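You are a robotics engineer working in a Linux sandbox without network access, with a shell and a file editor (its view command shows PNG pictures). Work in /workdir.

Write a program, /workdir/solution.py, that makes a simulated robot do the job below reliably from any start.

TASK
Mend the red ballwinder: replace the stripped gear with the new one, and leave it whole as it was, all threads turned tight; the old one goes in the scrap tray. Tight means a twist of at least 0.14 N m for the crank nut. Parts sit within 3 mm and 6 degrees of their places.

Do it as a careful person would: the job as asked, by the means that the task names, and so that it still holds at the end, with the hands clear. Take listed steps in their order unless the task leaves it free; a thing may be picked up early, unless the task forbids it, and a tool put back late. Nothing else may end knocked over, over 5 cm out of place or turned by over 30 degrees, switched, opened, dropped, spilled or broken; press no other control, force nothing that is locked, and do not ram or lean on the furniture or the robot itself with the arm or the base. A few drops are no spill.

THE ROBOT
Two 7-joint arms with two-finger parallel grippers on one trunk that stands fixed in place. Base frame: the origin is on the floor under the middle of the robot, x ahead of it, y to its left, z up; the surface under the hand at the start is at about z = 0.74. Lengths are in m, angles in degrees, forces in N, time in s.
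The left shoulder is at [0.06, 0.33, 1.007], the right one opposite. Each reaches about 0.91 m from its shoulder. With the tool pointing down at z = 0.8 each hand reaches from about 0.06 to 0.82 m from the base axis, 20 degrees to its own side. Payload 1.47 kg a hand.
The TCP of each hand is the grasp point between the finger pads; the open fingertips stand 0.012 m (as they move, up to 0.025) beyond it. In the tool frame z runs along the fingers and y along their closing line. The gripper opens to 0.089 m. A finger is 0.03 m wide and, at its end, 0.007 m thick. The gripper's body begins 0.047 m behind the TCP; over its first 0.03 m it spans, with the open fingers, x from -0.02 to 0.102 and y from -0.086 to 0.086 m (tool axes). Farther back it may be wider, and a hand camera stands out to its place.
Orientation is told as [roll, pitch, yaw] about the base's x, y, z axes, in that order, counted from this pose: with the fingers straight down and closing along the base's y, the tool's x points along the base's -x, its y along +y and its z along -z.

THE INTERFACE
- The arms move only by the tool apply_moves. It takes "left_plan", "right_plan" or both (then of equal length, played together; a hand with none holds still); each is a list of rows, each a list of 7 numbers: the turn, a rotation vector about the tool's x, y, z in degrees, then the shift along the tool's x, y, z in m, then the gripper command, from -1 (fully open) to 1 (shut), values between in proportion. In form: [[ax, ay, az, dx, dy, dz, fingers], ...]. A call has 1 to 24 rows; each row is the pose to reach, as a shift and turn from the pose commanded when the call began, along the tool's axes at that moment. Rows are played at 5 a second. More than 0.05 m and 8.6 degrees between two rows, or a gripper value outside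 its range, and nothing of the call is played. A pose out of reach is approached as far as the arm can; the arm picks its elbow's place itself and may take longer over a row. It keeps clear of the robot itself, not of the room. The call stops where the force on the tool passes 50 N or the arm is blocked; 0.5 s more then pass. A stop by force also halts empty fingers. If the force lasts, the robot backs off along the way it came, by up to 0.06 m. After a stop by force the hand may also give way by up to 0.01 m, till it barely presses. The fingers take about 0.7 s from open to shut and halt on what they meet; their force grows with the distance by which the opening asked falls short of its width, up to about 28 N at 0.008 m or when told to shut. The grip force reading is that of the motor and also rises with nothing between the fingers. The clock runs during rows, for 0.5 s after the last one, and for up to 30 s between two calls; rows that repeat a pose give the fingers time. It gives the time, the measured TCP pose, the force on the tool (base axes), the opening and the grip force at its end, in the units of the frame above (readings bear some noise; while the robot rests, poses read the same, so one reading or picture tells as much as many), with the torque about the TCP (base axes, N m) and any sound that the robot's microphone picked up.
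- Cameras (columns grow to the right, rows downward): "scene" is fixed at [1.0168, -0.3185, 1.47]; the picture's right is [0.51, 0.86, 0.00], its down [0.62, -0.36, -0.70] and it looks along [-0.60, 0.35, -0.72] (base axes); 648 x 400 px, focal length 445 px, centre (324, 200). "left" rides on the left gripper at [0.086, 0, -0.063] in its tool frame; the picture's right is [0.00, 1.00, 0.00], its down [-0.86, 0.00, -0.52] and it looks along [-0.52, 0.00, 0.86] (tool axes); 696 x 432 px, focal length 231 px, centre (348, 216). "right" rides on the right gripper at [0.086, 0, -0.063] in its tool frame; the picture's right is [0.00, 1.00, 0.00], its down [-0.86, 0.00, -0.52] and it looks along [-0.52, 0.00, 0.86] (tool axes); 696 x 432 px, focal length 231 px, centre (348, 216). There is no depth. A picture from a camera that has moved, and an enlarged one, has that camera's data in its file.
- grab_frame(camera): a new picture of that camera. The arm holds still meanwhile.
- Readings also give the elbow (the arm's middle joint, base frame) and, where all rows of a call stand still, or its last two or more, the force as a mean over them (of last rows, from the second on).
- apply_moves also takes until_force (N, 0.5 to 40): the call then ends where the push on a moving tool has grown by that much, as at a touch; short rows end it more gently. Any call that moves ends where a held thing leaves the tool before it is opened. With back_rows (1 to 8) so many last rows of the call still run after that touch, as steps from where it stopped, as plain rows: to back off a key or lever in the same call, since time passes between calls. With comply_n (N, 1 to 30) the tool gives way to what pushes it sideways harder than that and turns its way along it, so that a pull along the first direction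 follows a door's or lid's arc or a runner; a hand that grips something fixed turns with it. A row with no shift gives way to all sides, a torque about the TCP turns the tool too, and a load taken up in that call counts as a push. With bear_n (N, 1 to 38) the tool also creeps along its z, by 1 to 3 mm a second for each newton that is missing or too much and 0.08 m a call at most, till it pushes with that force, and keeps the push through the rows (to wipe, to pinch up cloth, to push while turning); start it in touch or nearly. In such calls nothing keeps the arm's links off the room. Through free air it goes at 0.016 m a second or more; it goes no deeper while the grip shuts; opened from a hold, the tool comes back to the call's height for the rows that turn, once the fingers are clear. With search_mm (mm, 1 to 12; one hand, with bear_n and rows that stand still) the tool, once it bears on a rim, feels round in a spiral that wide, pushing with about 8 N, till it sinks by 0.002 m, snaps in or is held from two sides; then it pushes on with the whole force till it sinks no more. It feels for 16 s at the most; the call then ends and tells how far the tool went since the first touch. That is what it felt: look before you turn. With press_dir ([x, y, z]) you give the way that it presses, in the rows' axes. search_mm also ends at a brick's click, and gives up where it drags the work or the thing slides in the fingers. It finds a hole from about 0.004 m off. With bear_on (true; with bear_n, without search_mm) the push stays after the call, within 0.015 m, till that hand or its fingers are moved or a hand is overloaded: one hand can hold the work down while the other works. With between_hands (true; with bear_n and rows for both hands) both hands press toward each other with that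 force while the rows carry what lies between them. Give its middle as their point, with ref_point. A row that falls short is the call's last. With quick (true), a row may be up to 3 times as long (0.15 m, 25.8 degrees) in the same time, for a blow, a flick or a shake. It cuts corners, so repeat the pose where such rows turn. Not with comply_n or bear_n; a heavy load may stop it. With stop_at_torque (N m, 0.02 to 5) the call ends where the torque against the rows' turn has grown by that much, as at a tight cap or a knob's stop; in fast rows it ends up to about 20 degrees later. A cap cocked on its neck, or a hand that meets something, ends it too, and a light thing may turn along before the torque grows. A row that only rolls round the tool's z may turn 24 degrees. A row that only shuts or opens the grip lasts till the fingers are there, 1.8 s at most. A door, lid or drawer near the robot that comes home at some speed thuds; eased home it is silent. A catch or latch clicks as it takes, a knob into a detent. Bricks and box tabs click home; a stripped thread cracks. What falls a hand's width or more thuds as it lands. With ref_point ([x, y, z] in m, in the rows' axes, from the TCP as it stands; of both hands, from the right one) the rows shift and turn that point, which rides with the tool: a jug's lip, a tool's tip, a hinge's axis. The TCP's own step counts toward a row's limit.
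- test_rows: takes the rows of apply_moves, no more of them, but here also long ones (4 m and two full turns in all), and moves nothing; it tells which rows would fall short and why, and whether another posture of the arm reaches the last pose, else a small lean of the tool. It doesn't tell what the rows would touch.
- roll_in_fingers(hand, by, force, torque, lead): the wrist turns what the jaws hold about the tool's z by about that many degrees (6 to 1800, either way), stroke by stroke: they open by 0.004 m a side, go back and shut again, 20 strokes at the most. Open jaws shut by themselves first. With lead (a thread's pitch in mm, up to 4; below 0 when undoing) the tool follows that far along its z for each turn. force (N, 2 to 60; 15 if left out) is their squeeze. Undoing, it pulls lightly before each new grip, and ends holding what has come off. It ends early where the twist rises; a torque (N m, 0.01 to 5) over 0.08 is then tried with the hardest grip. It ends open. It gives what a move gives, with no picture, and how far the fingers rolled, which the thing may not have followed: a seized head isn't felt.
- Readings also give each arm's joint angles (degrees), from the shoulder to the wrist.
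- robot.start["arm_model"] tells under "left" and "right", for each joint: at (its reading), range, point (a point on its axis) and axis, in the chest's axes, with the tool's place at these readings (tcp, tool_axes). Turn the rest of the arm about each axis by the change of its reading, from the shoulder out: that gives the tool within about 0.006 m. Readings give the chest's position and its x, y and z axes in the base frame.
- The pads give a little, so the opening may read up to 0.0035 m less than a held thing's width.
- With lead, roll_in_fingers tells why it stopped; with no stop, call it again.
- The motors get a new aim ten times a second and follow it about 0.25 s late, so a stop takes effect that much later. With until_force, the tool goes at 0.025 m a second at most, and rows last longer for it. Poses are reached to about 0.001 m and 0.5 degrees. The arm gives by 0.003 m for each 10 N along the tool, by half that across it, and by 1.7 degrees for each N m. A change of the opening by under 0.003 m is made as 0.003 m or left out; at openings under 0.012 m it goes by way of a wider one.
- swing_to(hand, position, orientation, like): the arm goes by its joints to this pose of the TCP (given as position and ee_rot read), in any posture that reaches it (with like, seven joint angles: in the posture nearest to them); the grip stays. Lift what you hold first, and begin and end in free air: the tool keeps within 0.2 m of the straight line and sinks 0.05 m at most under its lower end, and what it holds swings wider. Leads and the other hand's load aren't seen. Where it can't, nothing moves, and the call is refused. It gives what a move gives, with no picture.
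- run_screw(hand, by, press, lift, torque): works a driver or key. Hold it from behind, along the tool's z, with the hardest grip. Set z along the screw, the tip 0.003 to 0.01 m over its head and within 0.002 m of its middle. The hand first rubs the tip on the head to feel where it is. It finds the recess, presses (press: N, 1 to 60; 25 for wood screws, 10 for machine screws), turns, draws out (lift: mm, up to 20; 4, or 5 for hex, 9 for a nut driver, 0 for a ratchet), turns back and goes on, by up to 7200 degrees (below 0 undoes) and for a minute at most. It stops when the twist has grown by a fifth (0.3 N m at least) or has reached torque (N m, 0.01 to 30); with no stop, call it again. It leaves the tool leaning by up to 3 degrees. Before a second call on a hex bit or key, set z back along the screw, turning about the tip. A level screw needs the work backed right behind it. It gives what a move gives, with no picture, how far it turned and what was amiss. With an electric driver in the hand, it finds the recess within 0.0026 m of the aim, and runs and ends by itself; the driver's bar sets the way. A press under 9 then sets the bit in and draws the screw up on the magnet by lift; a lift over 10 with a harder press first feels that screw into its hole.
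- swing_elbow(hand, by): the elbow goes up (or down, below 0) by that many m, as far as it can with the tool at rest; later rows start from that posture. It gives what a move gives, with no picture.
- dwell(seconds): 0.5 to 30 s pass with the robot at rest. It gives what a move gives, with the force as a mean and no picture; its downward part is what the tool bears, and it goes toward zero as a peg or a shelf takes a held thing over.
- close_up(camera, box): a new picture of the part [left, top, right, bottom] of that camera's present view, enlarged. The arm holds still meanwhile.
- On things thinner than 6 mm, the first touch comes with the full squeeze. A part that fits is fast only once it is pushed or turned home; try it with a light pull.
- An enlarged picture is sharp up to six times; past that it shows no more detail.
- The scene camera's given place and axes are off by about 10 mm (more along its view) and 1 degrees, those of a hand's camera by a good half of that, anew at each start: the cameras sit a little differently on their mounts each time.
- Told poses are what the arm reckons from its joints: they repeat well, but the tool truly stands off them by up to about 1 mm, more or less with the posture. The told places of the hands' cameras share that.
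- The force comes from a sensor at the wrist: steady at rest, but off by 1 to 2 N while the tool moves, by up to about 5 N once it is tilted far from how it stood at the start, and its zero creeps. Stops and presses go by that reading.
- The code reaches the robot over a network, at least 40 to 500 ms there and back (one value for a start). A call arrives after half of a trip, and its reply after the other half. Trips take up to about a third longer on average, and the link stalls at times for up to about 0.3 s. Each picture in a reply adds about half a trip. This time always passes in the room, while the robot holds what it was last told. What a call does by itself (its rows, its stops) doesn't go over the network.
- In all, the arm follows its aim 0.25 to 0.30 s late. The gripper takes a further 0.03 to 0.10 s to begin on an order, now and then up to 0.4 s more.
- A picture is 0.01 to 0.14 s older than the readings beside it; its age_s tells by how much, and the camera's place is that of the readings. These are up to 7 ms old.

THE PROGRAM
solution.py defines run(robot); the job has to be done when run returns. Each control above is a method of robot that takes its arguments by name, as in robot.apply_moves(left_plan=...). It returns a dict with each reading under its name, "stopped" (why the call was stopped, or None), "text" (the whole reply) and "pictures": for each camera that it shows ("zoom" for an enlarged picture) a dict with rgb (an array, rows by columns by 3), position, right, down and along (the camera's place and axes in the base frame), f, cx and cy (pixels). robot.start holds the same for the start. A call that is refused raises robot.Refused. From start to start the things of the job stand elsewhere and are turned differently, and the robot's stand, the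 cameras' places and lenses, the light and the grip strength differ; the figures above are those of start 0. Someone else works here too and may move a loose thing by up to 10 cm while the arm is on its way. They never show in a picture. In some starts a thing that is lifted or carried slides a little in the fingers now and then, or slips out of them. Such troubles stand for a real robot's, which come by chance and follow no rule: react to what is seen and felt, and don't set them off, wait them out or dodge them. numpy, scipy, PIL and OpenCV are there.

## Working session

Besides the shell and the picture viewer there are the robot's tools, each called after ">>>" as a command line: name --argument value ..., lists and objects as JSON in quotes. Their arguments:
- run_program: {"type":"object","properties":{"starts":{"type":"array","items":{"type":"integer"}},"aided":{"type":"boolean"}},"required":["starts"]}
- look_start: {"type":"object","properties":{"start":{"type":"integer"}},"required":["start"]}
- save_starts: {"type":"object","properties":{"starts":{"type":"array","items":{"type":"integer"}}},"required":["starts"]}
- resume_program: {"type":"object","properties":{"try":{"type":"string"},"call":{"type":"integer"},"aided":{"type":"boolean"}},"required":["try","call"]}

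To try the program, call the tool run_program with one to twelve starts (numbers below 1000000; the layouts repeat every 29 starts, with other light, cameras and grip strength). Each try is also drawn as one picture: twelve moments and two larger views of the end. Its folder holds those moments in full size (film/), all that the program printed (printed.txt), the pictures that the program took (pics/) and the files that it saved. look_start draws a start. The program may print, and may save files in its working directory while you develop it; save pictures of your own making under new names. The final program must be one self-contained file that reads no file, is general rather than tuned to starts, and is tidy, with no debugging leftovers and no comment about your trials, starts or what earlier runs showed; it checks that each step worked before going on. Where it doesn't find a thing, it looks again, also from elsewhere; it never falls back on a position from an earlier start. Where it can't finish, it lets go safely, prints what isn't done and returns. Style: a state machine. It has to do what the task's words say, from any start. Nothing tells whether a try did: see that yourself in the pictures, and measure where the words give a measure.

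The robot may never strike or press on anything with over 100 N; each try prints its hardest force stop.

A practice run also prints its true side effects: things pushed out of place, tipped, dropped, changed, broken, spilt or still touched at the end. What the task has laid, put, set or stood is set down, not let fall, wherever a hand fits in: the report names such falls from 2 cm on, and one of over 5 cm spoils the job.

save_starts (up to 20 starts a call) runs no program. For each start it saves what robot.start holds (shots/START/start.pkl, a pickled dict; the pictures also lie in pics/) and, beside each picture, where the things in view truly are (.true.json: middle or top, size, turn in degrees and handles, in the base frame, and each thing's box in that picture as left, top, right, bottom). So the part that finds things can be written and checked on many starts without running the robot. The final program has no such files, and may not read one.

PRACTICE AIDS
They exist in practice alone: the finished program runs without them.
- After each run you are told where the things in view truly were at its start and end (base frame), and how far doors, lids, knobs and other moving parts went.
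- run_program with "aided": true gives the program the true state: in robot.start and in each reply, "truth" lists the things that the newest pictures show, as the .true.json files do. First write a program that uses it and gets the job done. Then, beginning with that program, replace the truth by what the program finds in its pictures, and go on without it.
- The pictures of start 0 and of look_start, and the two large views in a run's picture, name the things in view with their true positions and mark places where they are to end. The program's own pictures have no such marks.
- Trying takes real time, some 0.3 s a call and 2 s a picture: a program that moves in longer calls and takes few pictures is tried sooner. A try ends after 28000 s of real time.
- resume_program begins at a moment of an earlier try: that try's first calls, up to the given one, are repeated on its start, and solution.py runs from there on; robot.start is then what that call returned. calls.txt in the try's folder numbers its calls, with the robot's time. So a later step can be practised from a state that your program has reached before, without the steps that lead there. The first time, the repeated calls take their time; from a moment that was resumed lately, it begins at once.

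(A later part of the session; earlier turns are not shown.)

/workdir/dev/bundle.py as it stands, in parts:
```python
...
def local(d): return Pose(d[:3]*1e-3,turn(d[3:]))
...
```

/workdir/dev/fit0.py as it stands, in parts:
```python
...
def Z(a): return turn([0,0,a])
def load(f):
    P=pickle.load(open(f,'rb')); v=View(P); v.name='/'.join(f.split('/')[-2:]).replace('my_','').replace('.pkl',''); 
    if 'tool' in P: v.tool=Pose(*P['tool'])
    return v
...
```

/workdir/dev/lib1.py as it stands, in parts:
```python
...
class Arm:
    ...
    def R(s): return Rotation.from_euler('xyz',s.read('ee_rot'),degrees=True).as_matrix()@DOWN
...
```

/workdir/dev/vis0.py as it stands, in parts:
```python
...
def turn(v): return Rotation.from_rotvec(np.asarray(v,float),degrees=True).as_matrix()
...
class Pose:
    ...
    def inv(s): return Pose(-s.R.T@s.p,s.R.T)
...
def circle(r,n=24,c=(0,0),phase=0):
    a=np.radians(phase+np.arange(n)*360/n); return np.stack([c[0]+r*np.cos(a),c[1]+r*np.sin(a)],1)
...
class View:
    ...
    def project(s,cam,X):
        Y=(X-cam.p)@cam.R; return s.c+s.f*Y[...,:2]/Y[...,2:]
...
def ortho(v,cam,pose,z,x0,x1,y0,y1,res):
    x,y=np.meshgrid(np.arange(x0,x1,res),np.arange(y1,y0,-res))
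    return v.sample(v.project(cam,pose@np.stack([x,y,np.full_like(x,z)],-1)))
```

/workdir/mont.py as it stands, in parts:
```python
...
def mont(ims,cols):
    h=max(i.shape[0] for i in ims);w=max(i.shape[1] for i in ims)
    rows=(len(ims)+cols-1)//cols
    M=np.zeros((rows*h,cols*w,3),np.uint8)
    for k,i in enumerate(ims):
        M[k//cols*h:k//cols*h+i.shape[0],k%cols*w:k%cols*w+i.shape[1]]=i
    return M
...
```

View /tmp/m.png

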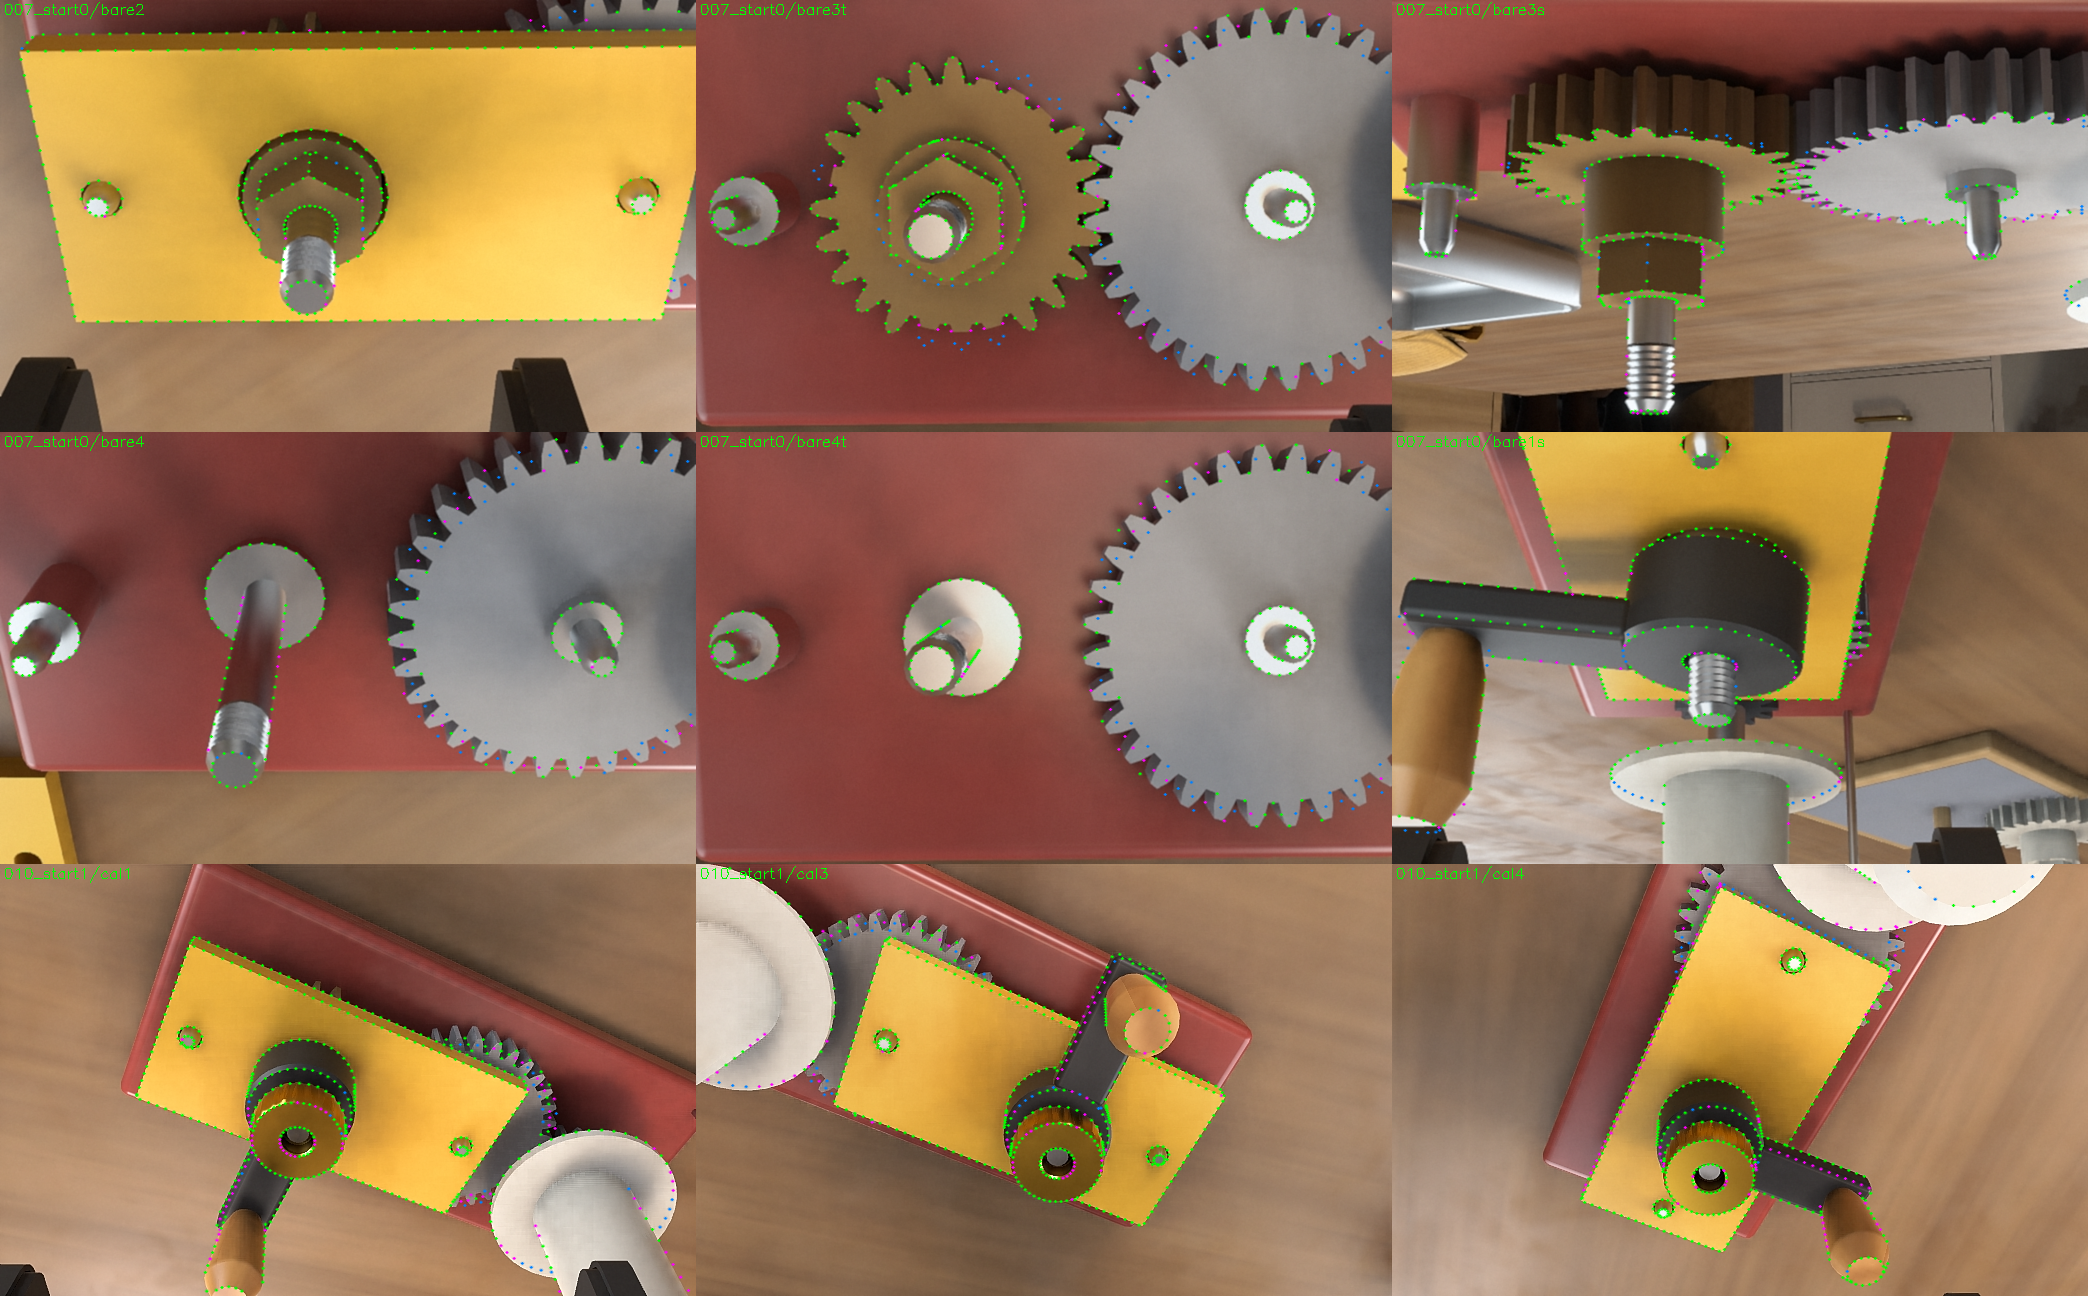

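```bash
cd /workdir/dev && python3 - <<'EOF'
import json
D=json.load(open('dims.json'))
D.update(gx0=-46,gx1=65.5,gy=27,gz1=44,ghole=13,px0=-37,px1=56.5,phole=3.6,pinr=3,pintr=1.8,pintz=47,postr=6,postz=36,wash=11,washz=23,spr=4,sptr=3,sptz=73.6,spz=72.2,idt=34,idr=29.5,idz=33,idph=5.625,idwr=2,idwt=.95,sx=101,sfr=30,sfz=52,sr=16,cr=16,ctr=15,ctz=16,cseat=46.3,hub=12,hubz=23,hexr=9.85,hexz=32,bore=4.35,tip=26,root=21.5,tz=10,kx=45,kr=8.5,ktr=5,ktz=49,nr=13)
json.dump(D,open('dims.json','w'))
EOF
sed -i 's/NI=36/NI=32/' dims.py
cat > t7.py <<'EOF'
from bundle import *
P=pickle.load(open('Pall.pkl','rb'))
C=np.array([[0,1,0],[-.856,0,-.517],[-.517,0,.856]]).T; U,_,V=np.linalg.svd(C)
nom=Pose([0.0853,-0.0013,-0.0639],U@V); cam=nom@local(P['m0'])
def tip(w): return 0.0253-(0.0485-np.sqrt(0.0485**2-((w-0.023)/2)**2))
ims=[]
for n,w in [('nut_in_full',.0252),('gu_in_full',.054),('bare2t_full',None),('nut_in',.0252)]:
    v=load(f'../runs/007_start0/my_{n}.pkl'); print(n,list(v.P.keys()),v.P.get('width'))
    if 'tool' in v.P: print((v.tool.inv@v.told).p)
    if w is None: continue
    im=cv2.resize(np.clip(255*(v.P['rgb'][:,:,::-1]/255.)**.5,0,255).astype(np.uint8),None,fx=2.5 if 'full' in n else 1.5,fy=2.5 if 'full' in n else 1.5,interpolation=cv2.INTER_CUBIC); sc=im.shape[1]/696
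    for y in range(0,45,5):
        for z in range(0,65,5):
            u=v.project(cam,np.array([.015,w/2+y*1e-3,tip(w)-z*1e-3]))*sc
            cv2.circle(im,tuple(u.astype(int).tolist()),2,(0,255,0) if (y%10==0 and z%10==0) else (0,0,255),-1)
    ims.append(im[-650:,350:1400] if 'full' in n else im)
cv2.imwrite('/tmp/m.png',mont(ims,2))
EOF
python3 t7.py; cat ../mont.py
```

```text
nut_in_full ['position', 'right', 'down', 'along', 'f', 'cx', 'cy', 'age_s', 'rgb'] None
gu_in_full ['position', 'right', 'down', 'along', 'f', 'cx', 'cy', 'age_s', 'rgb'] None
bare2t_full ['position', 'right', 'down', 'along', 'f', 'cx', 'cy', 'age_s', 'rgb'] None
nut_in ['position', 'right', 'down', 'along', 'f', 'cx', 'cy', 'age_s', 'rgb'] None
import pickle,sys,numpy as np,cv2
def mont(ims,cols):
    h=max(i.shape[0] for i in ims);w=max(i.shape[1] for i in ims)
    rows=(len(ims)+cols-1)//cols
    M=np.zeros((rows*h,cols*w,3),np.uint8)
    for k,i in enumerate(ims):
        M[k//cols*h:k//cols*h+i.shape[0],k%cols*w:k%cols*w+i.shape[1]]=i
    return M
if __name__=='__main__':
    for n,rg in enumerate([range(0,9),range(9,18),range(18,29)]):
        ims=[]
        for s in rg:
            d=pickle.load(open(f'shots/{s}/start.pkl','rb'))
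            im=d['pictures']['scene']['rgb'][:,:,::-1].copy()
            cv2.putText(im,str(s),(5,25),0,1,(0,255,0),2)
            ims.append(im)
        cv2.imwrite(f'/tmp/sc{n}.png',mont(ims,3))
```

View /tmp/m.png

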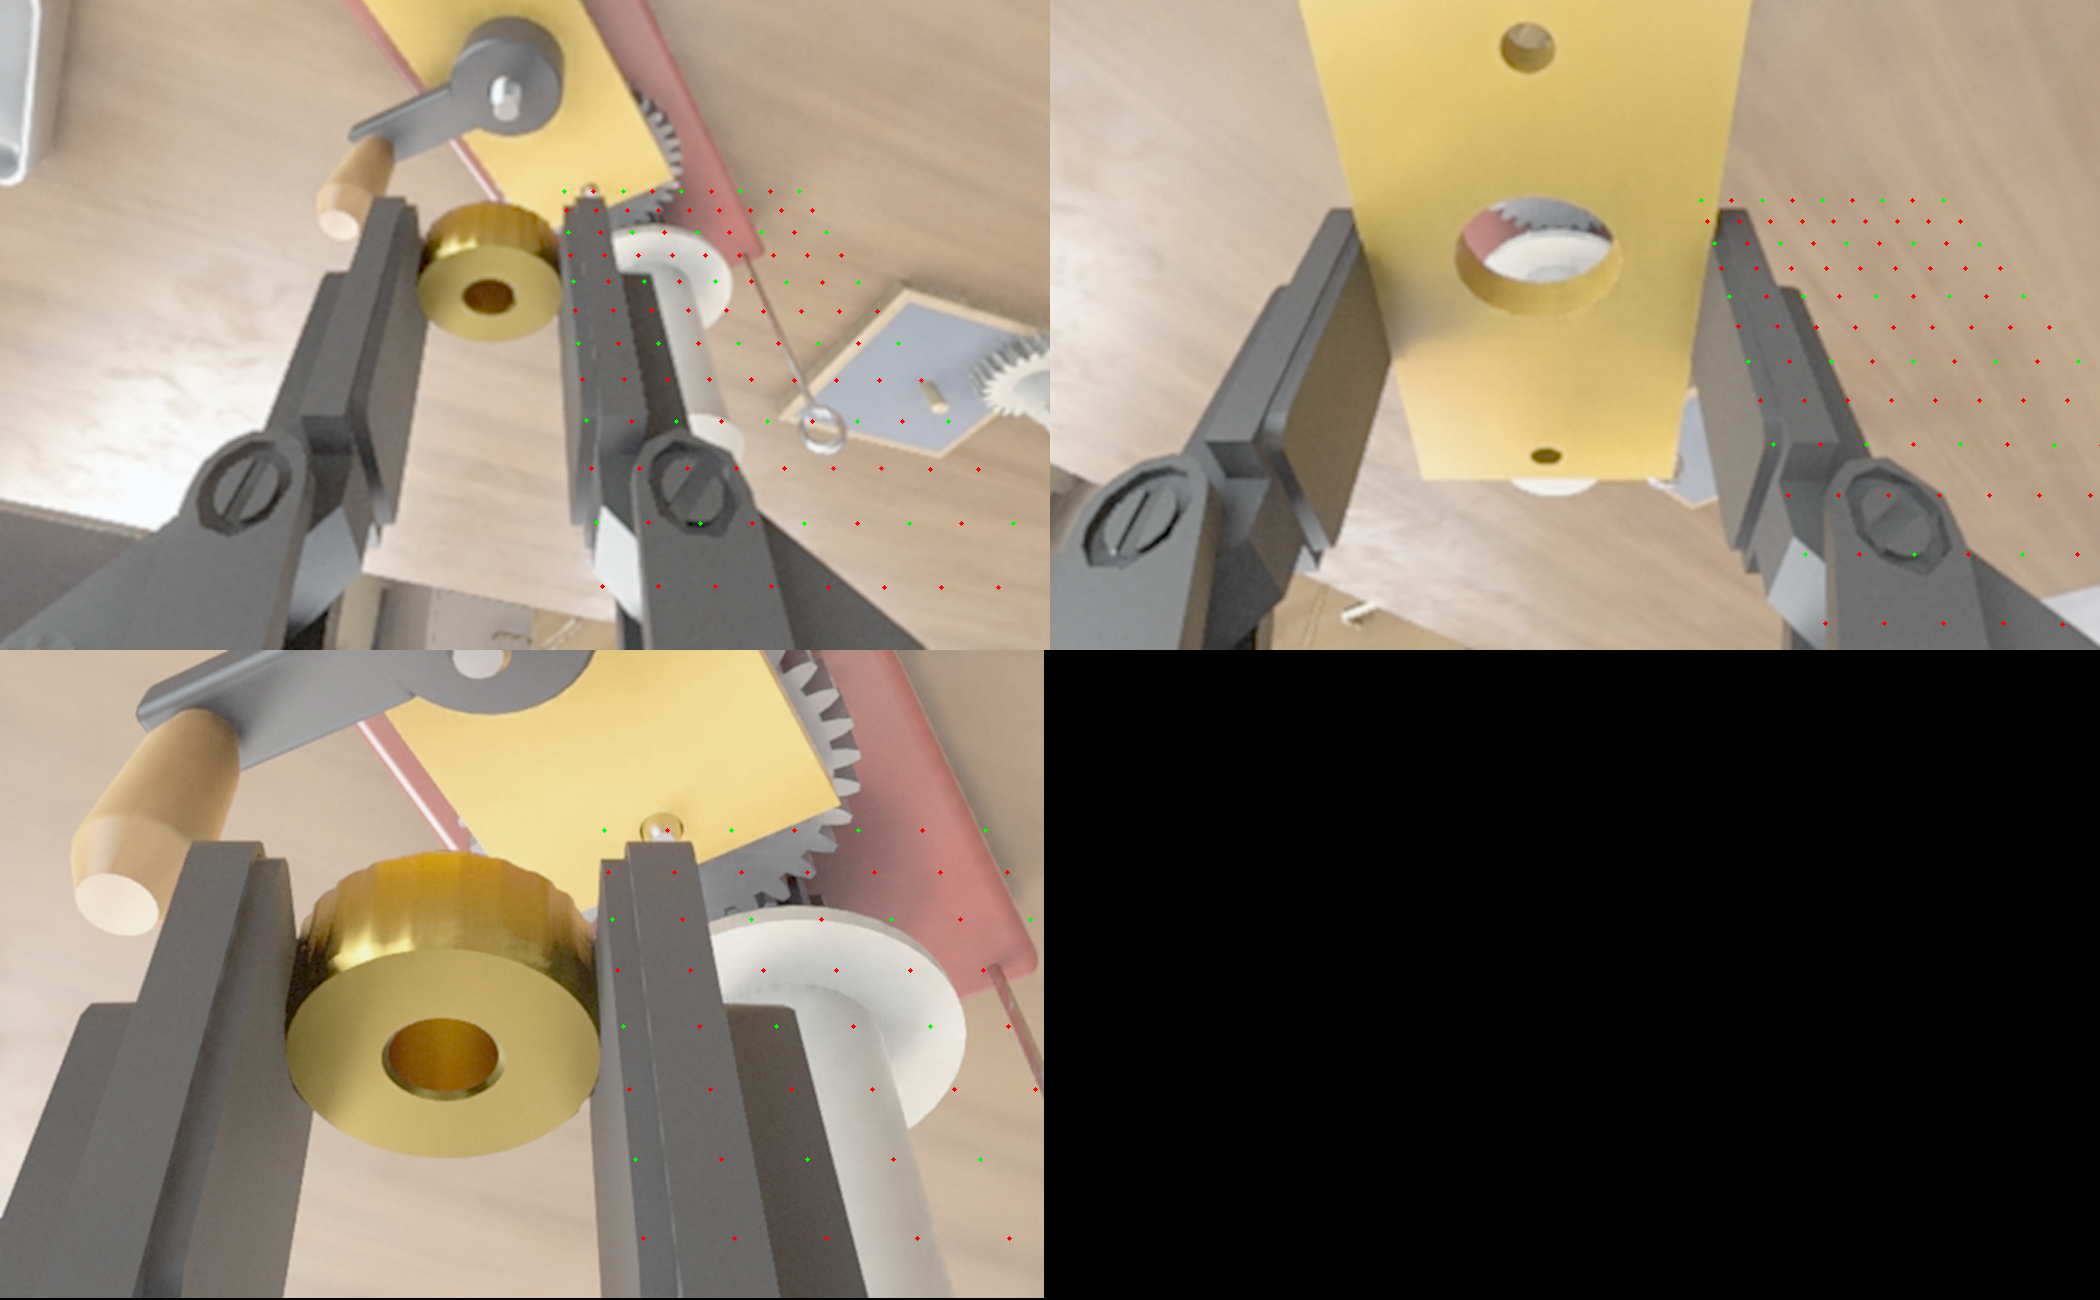

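```bash
cd /workdir/dev && cat > t8.py <<'EOF'
from bundle import *
P=pickle.load(open('Pall.pkl','rb'))
def grid(im,x0,y1,res,step=0.01):
    im=np.ascontiguousarray(im[:,:,::-1].astype(np.uint8))
    for x in np.arange(-.3,.3,step):
        for y in np.arange(-.3,.3,step):
            cv2.circle(im,(int(round((x-x0)/res)),int(round((y1-y)/res))),2 if abs(round(x/step))%5==0 and abs(round(y/step))%5==0 else 1,(0,255,0),-1)
    return im
ims=[]
v=load('../runs/007_start0/my_old_t_full.pkl'); cam=v.told@local(P['m0'])
for z in (0.76,0.744):
    ims.append(grid(ortho(v,cam,Pose([0.648,-0.279,0],Z(88)),z,-.07,.07,-.07,.07,.00025),-.07,.07,.00025))
W=Pose([0.547,-0.082,0.74],Z(55))@local(P['w0'])
v=load('../runs/007_start0/my_bare4t_full.pkl'); cam=v.told@local(P['m0'])
ims.append(grid(ortho(v,cam,W,0.02,-.08,.2,-.08,.08,.0004),-.08,.08,.0004))
v=load('../runs/007_start0/my_bare4s_full.pkl'); cam=v.told@local(P['m0']); print(W.inv@cam.p)
for y in (-0.045,0,0.037):
    ims.append(grid(ortho(v,cam,W@Pose([0,y,0],turn([90,0,0])),0,-.08,.2,-.02,.14,.0004),-.08,.14,.0004))
cv2.imwrite('/tmp/m.png',mont(ims,3))
EOF
python3 t8.py
```

```text
[0.0163 0.2001 0.0915]
```

View /tmp/m.png

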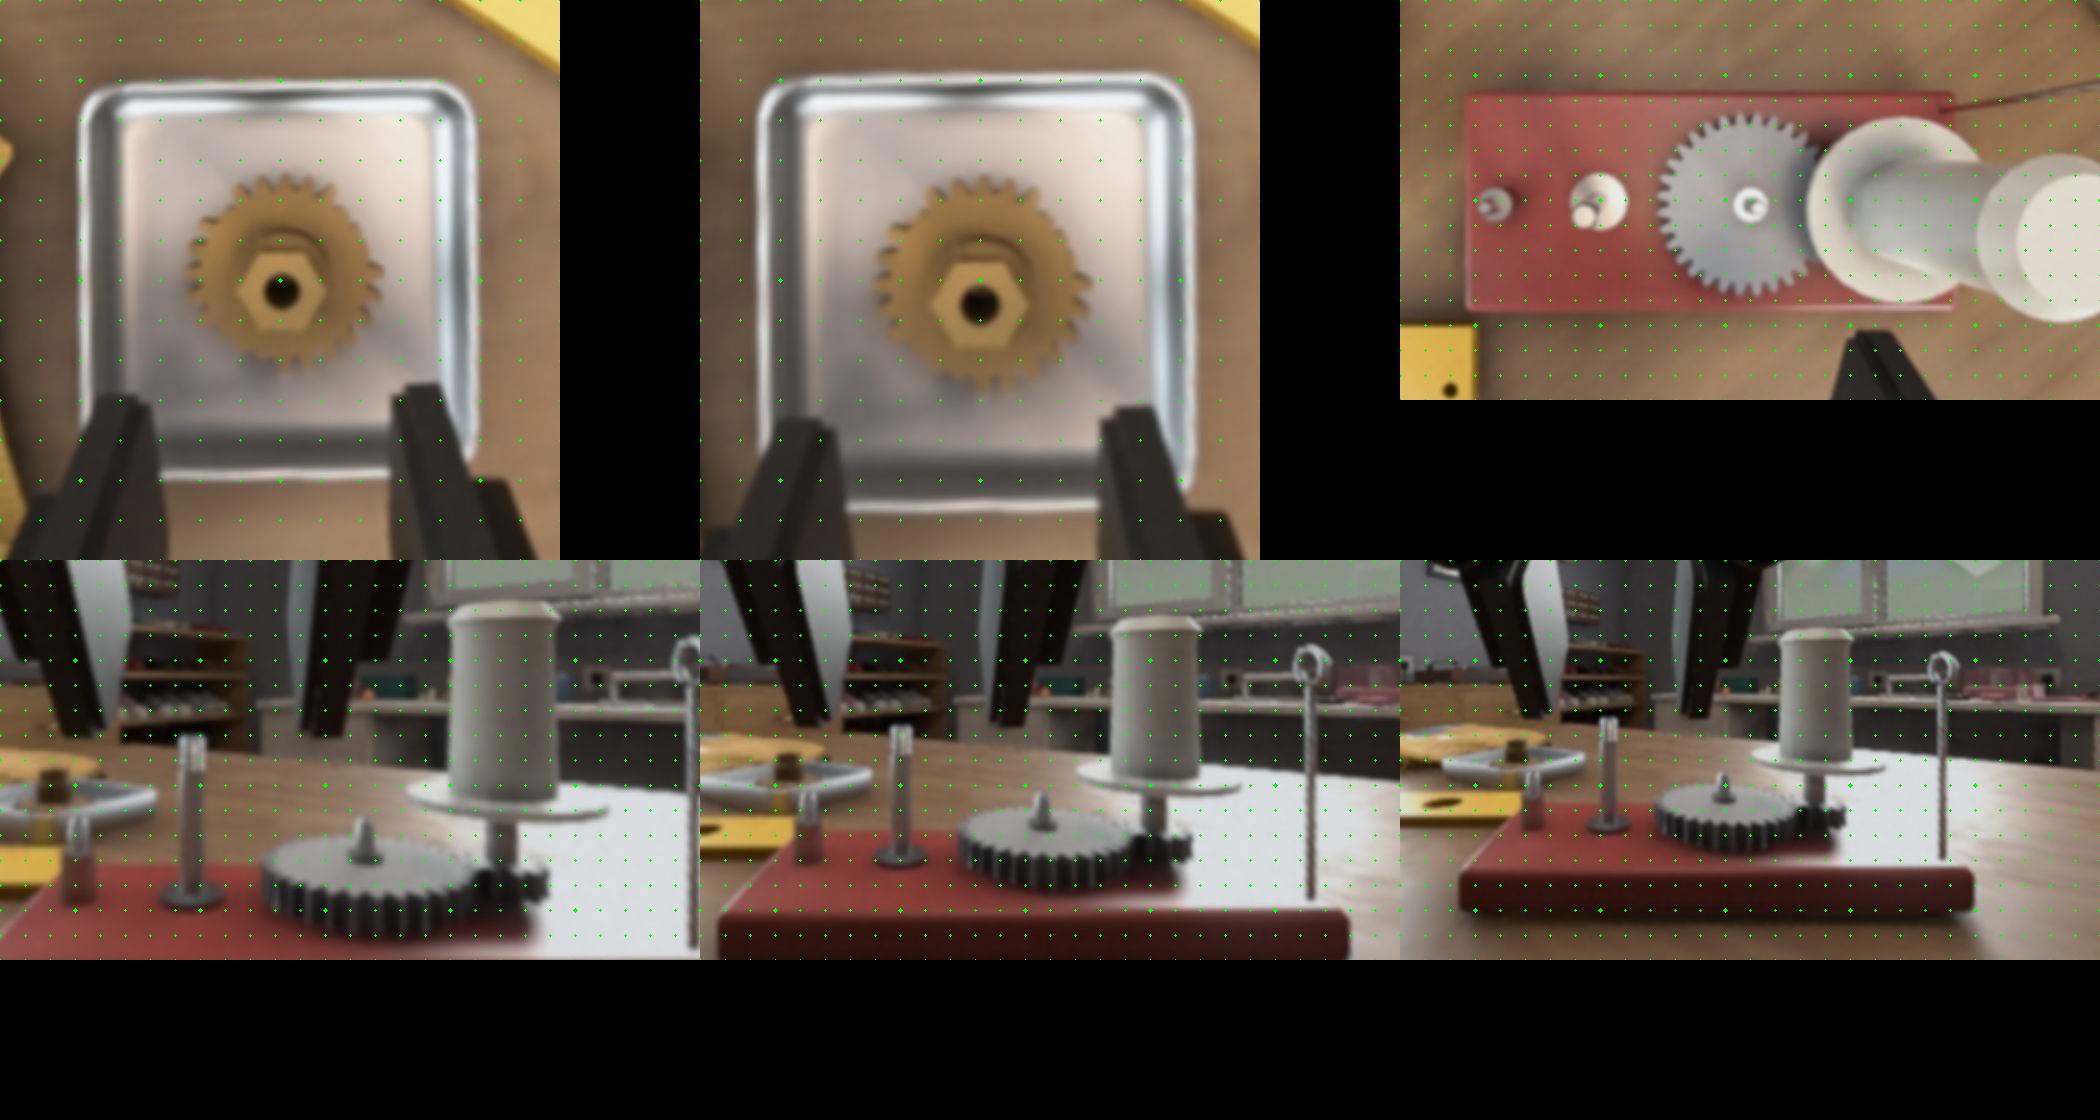

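```bash
cd /workdir && python3 - <<'EOF'
import json,pickle,numpy as np
for s in range(29):
    T={}
    for c in ['scene','left','right']:
        for t in json.load(open(f'shots/{s}/pics/000_{c}.true.json'))['things']:
            if 'centre' in t: T[t['name']]=t
    b=T['ballwinder base']; y=b['yaw']; sp=np.array(b['centre'][:2])-0.045*np.array([np.cos(np.radians(y)),np.sin(np.radians(y))])
    o=f"{s:2d} sp {sp[0]:.2f},{sp[1]:+.2f} yaw {y:+4.0f} "
    for sg in (1,-1):
        sh=np.array([.06,.33*sg]); d=sp-sh; az=np.degrees(np.arctan2(d[1],d[0]))
        o+=f"| {'L' if sg>0 else 'R'} d {np.linalg.norm(d):.3f} psi {(y-az)%360:3.0f} "
        for n in ('new gear','scrap tray'):
            o+=f"{n[0]} {np.linalg.norm(np.array(T[n]['centre'][:2])-sh):.2f} " if n in T else n[0]+'  ?   '
    print(o,'tilt',T['new gear']['tilt'] if 'new gear' in T else '?')
EOF
```

```text
 0 sp 0.55,-0.08 yaw  +55 | L d 0.637 psi  95 n 0.55 s 0.85 | R d 0.546 psi  28 n 0.78 s 0.59  tilt 0
 1 sp 0.69,+0.11 yaw  +85 | L d 0.668 psi 105 n 0.51 s  ?   | R d 0.765 psi  50 n 0.89 s  ?    tilt 18
 2 sp 0.59,-0.09 yaw  +66 | L d 0.676 psi 104 n 0.59 s 0.84 | R d 0.583 psi  42 n 0.81 s 0.58  tilt 0
 3 sp 0.57,+0.08 yaw  -77 | L d 0.567 psi 309 n 0.88 s  ?   | R d 0.653 psi 244 n 0.61 s  ?    tilt 16
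 4 sp 0.67,-0.01 yaw  +59 | L d 0.702 psi  88 n 0.61 s  ?   | R d 0.689 psi  32 n 0.84 s  ?    tilt 0
 5 sp 0.65,-0.03 yaw +103 | L d 0.693 psi 134 n 0.63 s  ?   | R d 0.665 psi  76 n 0.83 s  ?    tilt 0
 6 sp 0.72,+0.07 yaw +113 | L d 0.708 psi 135 n 0.54 s  ?   | R d 0.771 psi  82 n 0.92 s  ?    tilt 0
 7 sp 0.56,-0.07 yaw  +61 | L d 0.636 psi 100 n 0.66 s 0.86 | R d 0.560 psi  33 n 0.88 s 0.64  tilt 0
 8 sp 0.68,-0.09 yaw +122 | L d 0.751 psi 156 n 0.70 s  ?   | R d 0.668 psi 101 n 0.87 s  ?    tilt 22
 9 sp 0.61,-0.08 yaw  +71 | L d 0.685 psi 108 n 0.62 s 0.86 | R d 0.601 psi  47 n 0.74 s 0.62  tilt 0
10 sp 0.66,+0.01 yaw  +36 | L d 0.682 psi  64 n 0.72 s  ?   | R d 0.692 psi   7 n 0.94 s  ?    tilt 0
11 sp 0.64,-0.03 yaw +101 | L d 0.687 psi 133 n 0.59 s 0.86 | R d 0.653 psi  74 n 0.78 s 0.65  tilt 17
12 sp 0.67,-0.01 yaw +110 | L d 0.698 psi 140 n 0.53 s 0.85 | R d 0.685 psi  83 n 0.81 s 0.65  tilt 15
13 sp 0.67,+0.04 yaw  +60 | L d 0.674 psi  86 n 0.51 s 0.85 | R d 0.710 psi  29 n 0.81 s 0.67  tilt 0
14 sp 0.62,+0.06 yaw  +83 | L d 0.620 psi 109 n 0.52 s  ?   | R d 0.679 psi  48 n 0.82 s  ?    tilt 15
15 sp 0.59,-0.04 yaw  +58 | L d 0.642 psi  93 n 0.57 s  ?   | R d 0.605 psi  29 n 0.83 s  ?    tilt 0
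16 sp 0.61,+0.07 yaw   -3 | L d 0.608 psi  22 n 0.66 s  ?   | R d 0.678 psi 321 n 0.85 s  ?    tilt 0
17 sp 0.65,+0.07 yaw -108 | L d 0.647 psi 276 n 0.90 s 0.64 | R d 0.714 psi 218 n 0.68 s 0.84  tilt 0
18 sp 0.56,-0.02 yaw  +75 | L d 0.612 psi 109 n 0.56 s 0.84 | R d 0.594 psi  43 n 0.79 s 0.64  tilt 0
19 sp 0.65,-0.05 yaw   -8 | L d 0.700 psi  25 n 0.65 s 0.84 | R d 0.654 psi 326 n 0.79 s 0.59  tilt 0
20 sp 0.52,-0.04 yaw  +81 | L d 0.591 psi 120 n 0.65 s 0.78 | R d 0.540 psi  49 n 0.85 s 0.59  tilt 21
21 sp 0.66,-0.03 yaw  +63 | L d 0.698 psi  94 n 0.59 s 0.77 | R d 0.669 psi  36 n 0.82 s 0.56  tilt 0
22 sp 0.57,-0.10 yaw  +48 | L d 0.668 psi  88 n 0.70 s  ?   | R d 0.563 psi  24 n 0.81 s  ?    tilt 0
23 sp 0.54,+0.09 yaw   +8 | L d 0.540 psi  34 n 0.69 s  ?   | R d 0.640 psi 327 n 0.93 s  ?    tilt 0
24 sp 0.65,-0.08 yaw  +79 | L d 0.718 psi 113 n 0.63 s  ?   | R d 0.645 psi  56 n 0.89 s  ?    tilt 0
25 sp 0.58,-0.11 yaw +142 | L d 0.687 psi 182 n 0.65 s 0.85 | R d 0.566 psi 120 n 0.82 s 0.61  tilt 19
26 sp 0.64,-0.13 yaw  +60 | L d 0.743 psi  99 n 0.63 s 0.91 | R d 0.613 psi  41 n 0.81 s 0.62  tilt 0
27 sp 0.57,+0.02 yaw  +24 | L d 0.595 psi  55 n 0.71 s  ?   | R d 0.621 psi 349 n 0.92 s  ?    tilt 0
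28 sp 0.57,+0.00 yaw -108 | L d 0.604 psi 285 n 0.85 s 0.55 | R d 0.604 psi 219 n 0.66 s 0.76  tilt 0
```

```bash
mkdir -p /workdir/src && cd /workdir/src && cat > a_geo.py <<'EOF'
"""Replace the stripped gear of the red ballwinder.

The parts are found by fitting edge models to the hand cameras' pictures. A state
machine takes the winder apart, scraps the old gear and builds it up again.
Lengths are in m and angles in degrees; only the models are drawn in mm.
"""
import enum
import itertools
from dataclasses import dataclass

import cv2
import numpy as np
from scipy.optimize import least_squares
from scipy.spatial.transform import Rotation

MM = 0.001
TABLE = 0.74
UP = np.array([0.0, 0.0, 1.0])
TOOL_DOWN = np.diag([-1.0, 1.0, -1.0])


class Setback(Exception):
    """A step didn't work; the job takes stock and tries again."""


# ---------------------------------------------------------------- geometry

def turn(x=0.0, y=0.0, z=0.0):
    return Rotation.from_rotvec([x, y, z], degrees=True).as_matrix()


def turn_vector(R):
    return Rotation.from_matrix(R).as_rotvec(degrees=True)


def wrap(angle, period=360.0):
    return (angle + period / 2) % period - period / 2


def heading(angle):
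    return np.array([np.cos(np.radians(angle)), np.sin(np.radians(angle)), 0.0])


def bearing(v):
    return np.degrees(np.arctan2(v[1], v[0]))


def yaw_and_lean(R):
    """Splits R into a turn about the vertical and a lean after it (a turn vector)."""
    axis = np.cross(UP, R[:, 2])
    sine = np.linalg.norm(axis)
    angle = np.degrees(np.arctan2(sine, R[2, 2]))
    lean = axis / sine * angle if sine > 1e-9 else np.array([angle, 0.0, 0.0])
    return bearing((turn(*-lean) @ R)[:, 0]), lean


class Pose:
    """A place and its axes; `pose @ other` carries a pose or points along."""

    def __init__(self, p=(0, 0, 0), R=np.eye(3)):
        self.p, self.R = np.array(p, float), np.array(R, float)

    @staticmethod
    def step(d):
        """The pose for three shifts in mm and three turns."""
        return Pose(np.asarray(d[:3]) * MM, turn(*d[3:]))

    def __matmul__(self, other):
        if isinstance(other, Pose):
            return Pose(self.p + self.R @ other.p, self.R @ other.R)
        return np.asarray(other, float) @ self.R.T + self.p

    def shifted(self, v):
        return Pose(self.p + v, self.R)

    @property
    def inverse(self):
        return Pose(-self.R.T @ self.p, self.R.T)

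    @property
    def yaw(self):
        return yaw_and_lean(self.R)[0]

    @property
    def tilt(self):
        return np.degrees(np.arccos(np.clip(self.R[2, 2], -1, 1)))

    def gap(self, other):
        return np.linalg.norm(self.p - other.p), np.linalg.norm(turn_vector(self.R.T @ other.R))


# ---------------------------------------------------------------- models

def circle(radius, count, x=0.0, y=0.0, phase=0.0):
    a = np.radians(phase + np.arange(count) * 360 / count)
    return np.column_stack([x + radius * np.cos(a), y + radius * np.sin(a)])


def rectangle(x0, x1, y0, y1):
    return np.array([[x0, y0], [x1, y0], [x1, y1], [x0, y1]], float)


def teeth(count, x=0.0, phase=0.0):
    """The outline of a gear of module 2."""
    tooth = np.array([[count - 2.5, -2], [count + 2, -0.95], [count + 2, 0.95], [count - 2.5, 2]])
    turns = [turn(z=phase + 360 * k / count)[:2, :2] for k in range(count)]
    return np.vstack([tooth @ R.T for R in turns]) + [x, 0]


def at_height(outline, z):
    return np.column_stack([outline, np.full(len(outline), z)]) * MM


class Shape:
    """The edges that show in a picture, and the convex solids that hide things or are in the way."""

    def __init__(self):
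        self.points, self.tangents, self.surface = np.zeros((3, 0, 3))
        self.round_sides, self.solids = [], []

    def line(self, a, b, count):
        along = (np.arange(count)[:, None] + 0.5) / count
        self.points = np.vstack([self.points, a + (b - a) * along])
        self.tangents = np.vstack([self.tangents, np.tile((b - a) / np.linalg.norm(b - a), (count, 1))])

    def loop(self, outline, z, spacing):
        corners = at_height(outline, z)
        for a, b in zip(corners, np.roll(corners, -1, 0)):
            self.line(a, b, max(1, round(np.linalg.norm(b - a) / MM / spacing)))

    def ring(self, radius, z, count, x=0.0, y=0.0):
        self.points = np.vstack([self.points, at_height(circle(radius, count, x, y), z)])
        self.tangents = np.vstack([self.tangents, at_height(circle(1 / MM, count, phase=90), 0)])

    def solid(self, low_outline, z0, z1, high_outline=None):
        low = at_height(low_outline, z0)
        high = at_height(low_outline if high_outline is None else high_outline, z1)
        normals = np.cross(np.roll(low, -1, 0) - low, high - low)
        normals /= np.linalg.norm(normals, axis=1)[:, None]
        offsets = np.r_[(normals * low).sum(1), high[0, 2], -low[0, 2]]
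        self.solids.append((np.vstack([low, high]), np.vstack([normals, UP, -UP]), offsets))
        rings = [low + (high - low) * f for f in np.linspace(0, 1, 2 + int((z1 - z0) / 15))]
        rings += [low.mean(0) + (low - low.mean(0)) * f for f in (0.2, 0.4, 0.6, 0.8)]
        dots = [np.linspace(a, b, 1 + int(np.linalg.norm(b - a) / 0.005), endpoint=False)
                for ring in rings for a, b in zip(ring, np.roll(ring, -1, 0))]
        self.surface = np.vstack([self.surface, *dots])

    def cone(self, r0, z0, r1, z1, count=0, x=0.0, y=0.0):
        """A round solid; `count` points mark each side of its silhouette."""
        self.solid(circle(r0, 16, x, y), z0, z1, circle(r1, 16, x, y))
        if count:
            self.round_sides.append((np.array([x, y, 0]) * MM, r0 * MM, z0 * MM, r1 * MM, z1 * MM, count))

    def edges(self, eye):
        """Edge points and their directions, with the silhouettes as seen from `eye`."""
        points, tangents = [self.points], [self.tangents]
        for centre, r0, z0, r1, z1, count in self.round_sides:
            away = eye - centre
            cosine = (r0 + (r1 - r0) * (eye[2] - z0) / (z1 - z0)) / np.hypot(*away[:2])
            for side in (1, -1) if abs(cosine) < 1 else ():
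                out = heading(bearing(away) + side * np.degrees(np.arccos(cosine)))
                a, b = centre + r0 * out + z0 * UP, centre + r1 * out + z1 * UP
                points.append(a + (b - a) * (np.arange(count)[:, None] + 0.5) / count)
                tangents.append(np.tile((b - a) / np.linalg.norm(b - a), (count, 1)))
        return np.vstack(points), np.vstack(tangents)

    def hides(self, points, eye):
        hidden = np.zeros(len(points), bool)
        for _, normals, offsets in self.solids:
            rate = (eye - points) @ normals.T
            rate[np.abs(rate) < 1e-12] = 1e-12
            t = (offsets - 0.12 * MM - points @ normals.T) / rate
            hidden |= np.where(rate > 0, t, 1).min(1) > np.where(rate < 0, t, 0).max(1)
        return hidden


PINS = (-37, 56.5)
SPINDLE_TOP = 73.6 * MM


def winder_shape():
    """The winder without its loose parts: origin under the spindle, x toward the spool."""
    s = Shape()
    s.solid(rectangle(-55, 145, -45, 45), 0, 20)
    s.cone(11, 20, 11, 23)
    s.ring(11, 23, 40)
    s.cone(4, 23, 4, 72.2, 20)
    s.cone(4, 72.2, 3, 73.6)
    s.ring(3, 73.6, 20)
    for x in PINS:
        s.cone(6, 20, 6, 36, x=x)
        s.ring(6, 36, 24, x)
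        s.cone(3, 36, 3, 44, 3, x)
        s.cone(3, 44, 1.8, 47, x=x)
        s.ring(1.8, 47, 10, x)
    s.cone(29.5, 23, 29.5, 33, x=PINS[1])
    s.loop(teeth(32, PINS[1], 180 / 32), 33, 5)
    s.cone(30, 49, 30, 52, x=101)
    s.ring(30, 52, 48, 101)
    s.cone(16, 52, 16, 111, 12, 101)
    s.cone(18, 111, 14, 116, x=101)
    s.cone(2, 20, 8, 105, x=137, y=37)
    return s


def gear_shape():
    s = Shape()
    s.cone(21.5, 0, 21.5, 10)
    s.loop(teeth(24), 10, 2.5)
    s.cone(12, 10, 12, 23, 6)
    s.ring(12, 10, 36)
    s.ring(12, 23, 36)
    boss = circle(9.85, 6, phase=30)
    s.solid(boss, 23, 32)
    s.loop(boss, 23, 2)
    s.loop(boss, 32, 1.2)
    for a, b in zip(at_height(boss, 23), at_height(boss, 32)):
        s.line(a, b, 4)
    s.ring(4.35, 32, 36)
    s.surface = np.vstack([s.surface, at_height(circle(26, 32), 0), at_height(circle(26, 32), 10)])
    return s


def guard_shape():
    s = Shape()
    plate = rectangle(-46, 65.5, -27, 27)
    s.solid(plate, 0, 8)
    s.loop(plate, 0, 3)
    s.loop(plate, 8, 3)
    s.ring(13, 8, 40)
    for x in PINS:
        s.ring(3.6, 8, 12, x)
    return s


def crank_shape():
    s = Shape()
    s.cone(16, 0, 16, 15, 8)
    s.cone(16, 15, 15, 16)
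    s.ring(16, 0, 40)
    s.ring(15, 16, 48)
    s.ring(4.7, 16, 24)
    arm = rectangle(-7.6, 7.6, -52.7, -12)
    s.solid(arm, 8.8, 15.4)
    s.loop(arm, 8.8, 3)
    s.loop(arm, 15.4, 3)
    s.cone(6.4, 15.4, 8.5, 43, 10, y=-45)
    s.cone(8.5, 43, 5, 49, 3, y=-45)
    s.ring(5, 49, 16, y=-45)
    return s


def nut_shape():
    s = Shape()
    s.cone(9, 0, 9, 5.5)
    s.cone(13, 5.5, 13, 14, 6)
    s.cone(13, 14, 12.2, 15)
    s.ring(13, 5.5, 32)
    s.ring(12.2, 15, 48)
    s.ring(4.7, 15, 28)
    return s


def tray_shape():
    s = Shape()
    corners = [circle(10, 12, *(40 * np.sqrt(2) * heading(a + 45))[:2], phase=a)[:4] for a in range(0, 360, 90)]
    s.loop(np.vstack(corners), 20, 3)
    s.solid(rectangle(-42, 42, -42, 42), 0, 4)
    for x0, x1, y0, y1 in ((-50, -46, -46, 46), (46, 50, -46, 46), (-46, 46, -50, -46), (-46, 46, 46, 50)):
        s.solid(rectangle(x0, x1, y0, y1), 12, 20)
    return s


def fingertip(opening):
    """How far the fingertips stand beyond the TCP; they move on an arc."""
    return np.sqrt(0.0485 ** 2 - ((opening - 0.023) / 2) ** 2) - 0.0232


def gripper_shape(opening, with_body):
    s = Shape()
    tip, half = fingertip(opening) / MM, opening / 2 / MM
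    for side in (1, -1):
        for x, y0, y1, z0, z1 in ((15, 0, 7, tip - 42, tip), (9, 7, 14, tip - 42, tip - 15),
                                  (17, 0, 42, -48, tip - 41)):
            s.solid(rectangle(-x, x, *sorted([side * (half + y0), side * (half + y1)])), z0, z1)
    if with_body:
        s.solid(rectangle(-20, 102, -half - 42, half + 42)[::-1], -47, -77)
        s.solid(circle(55, 12), -250, -77)
    return s
EOF
echo
```

```text
(no output)
```

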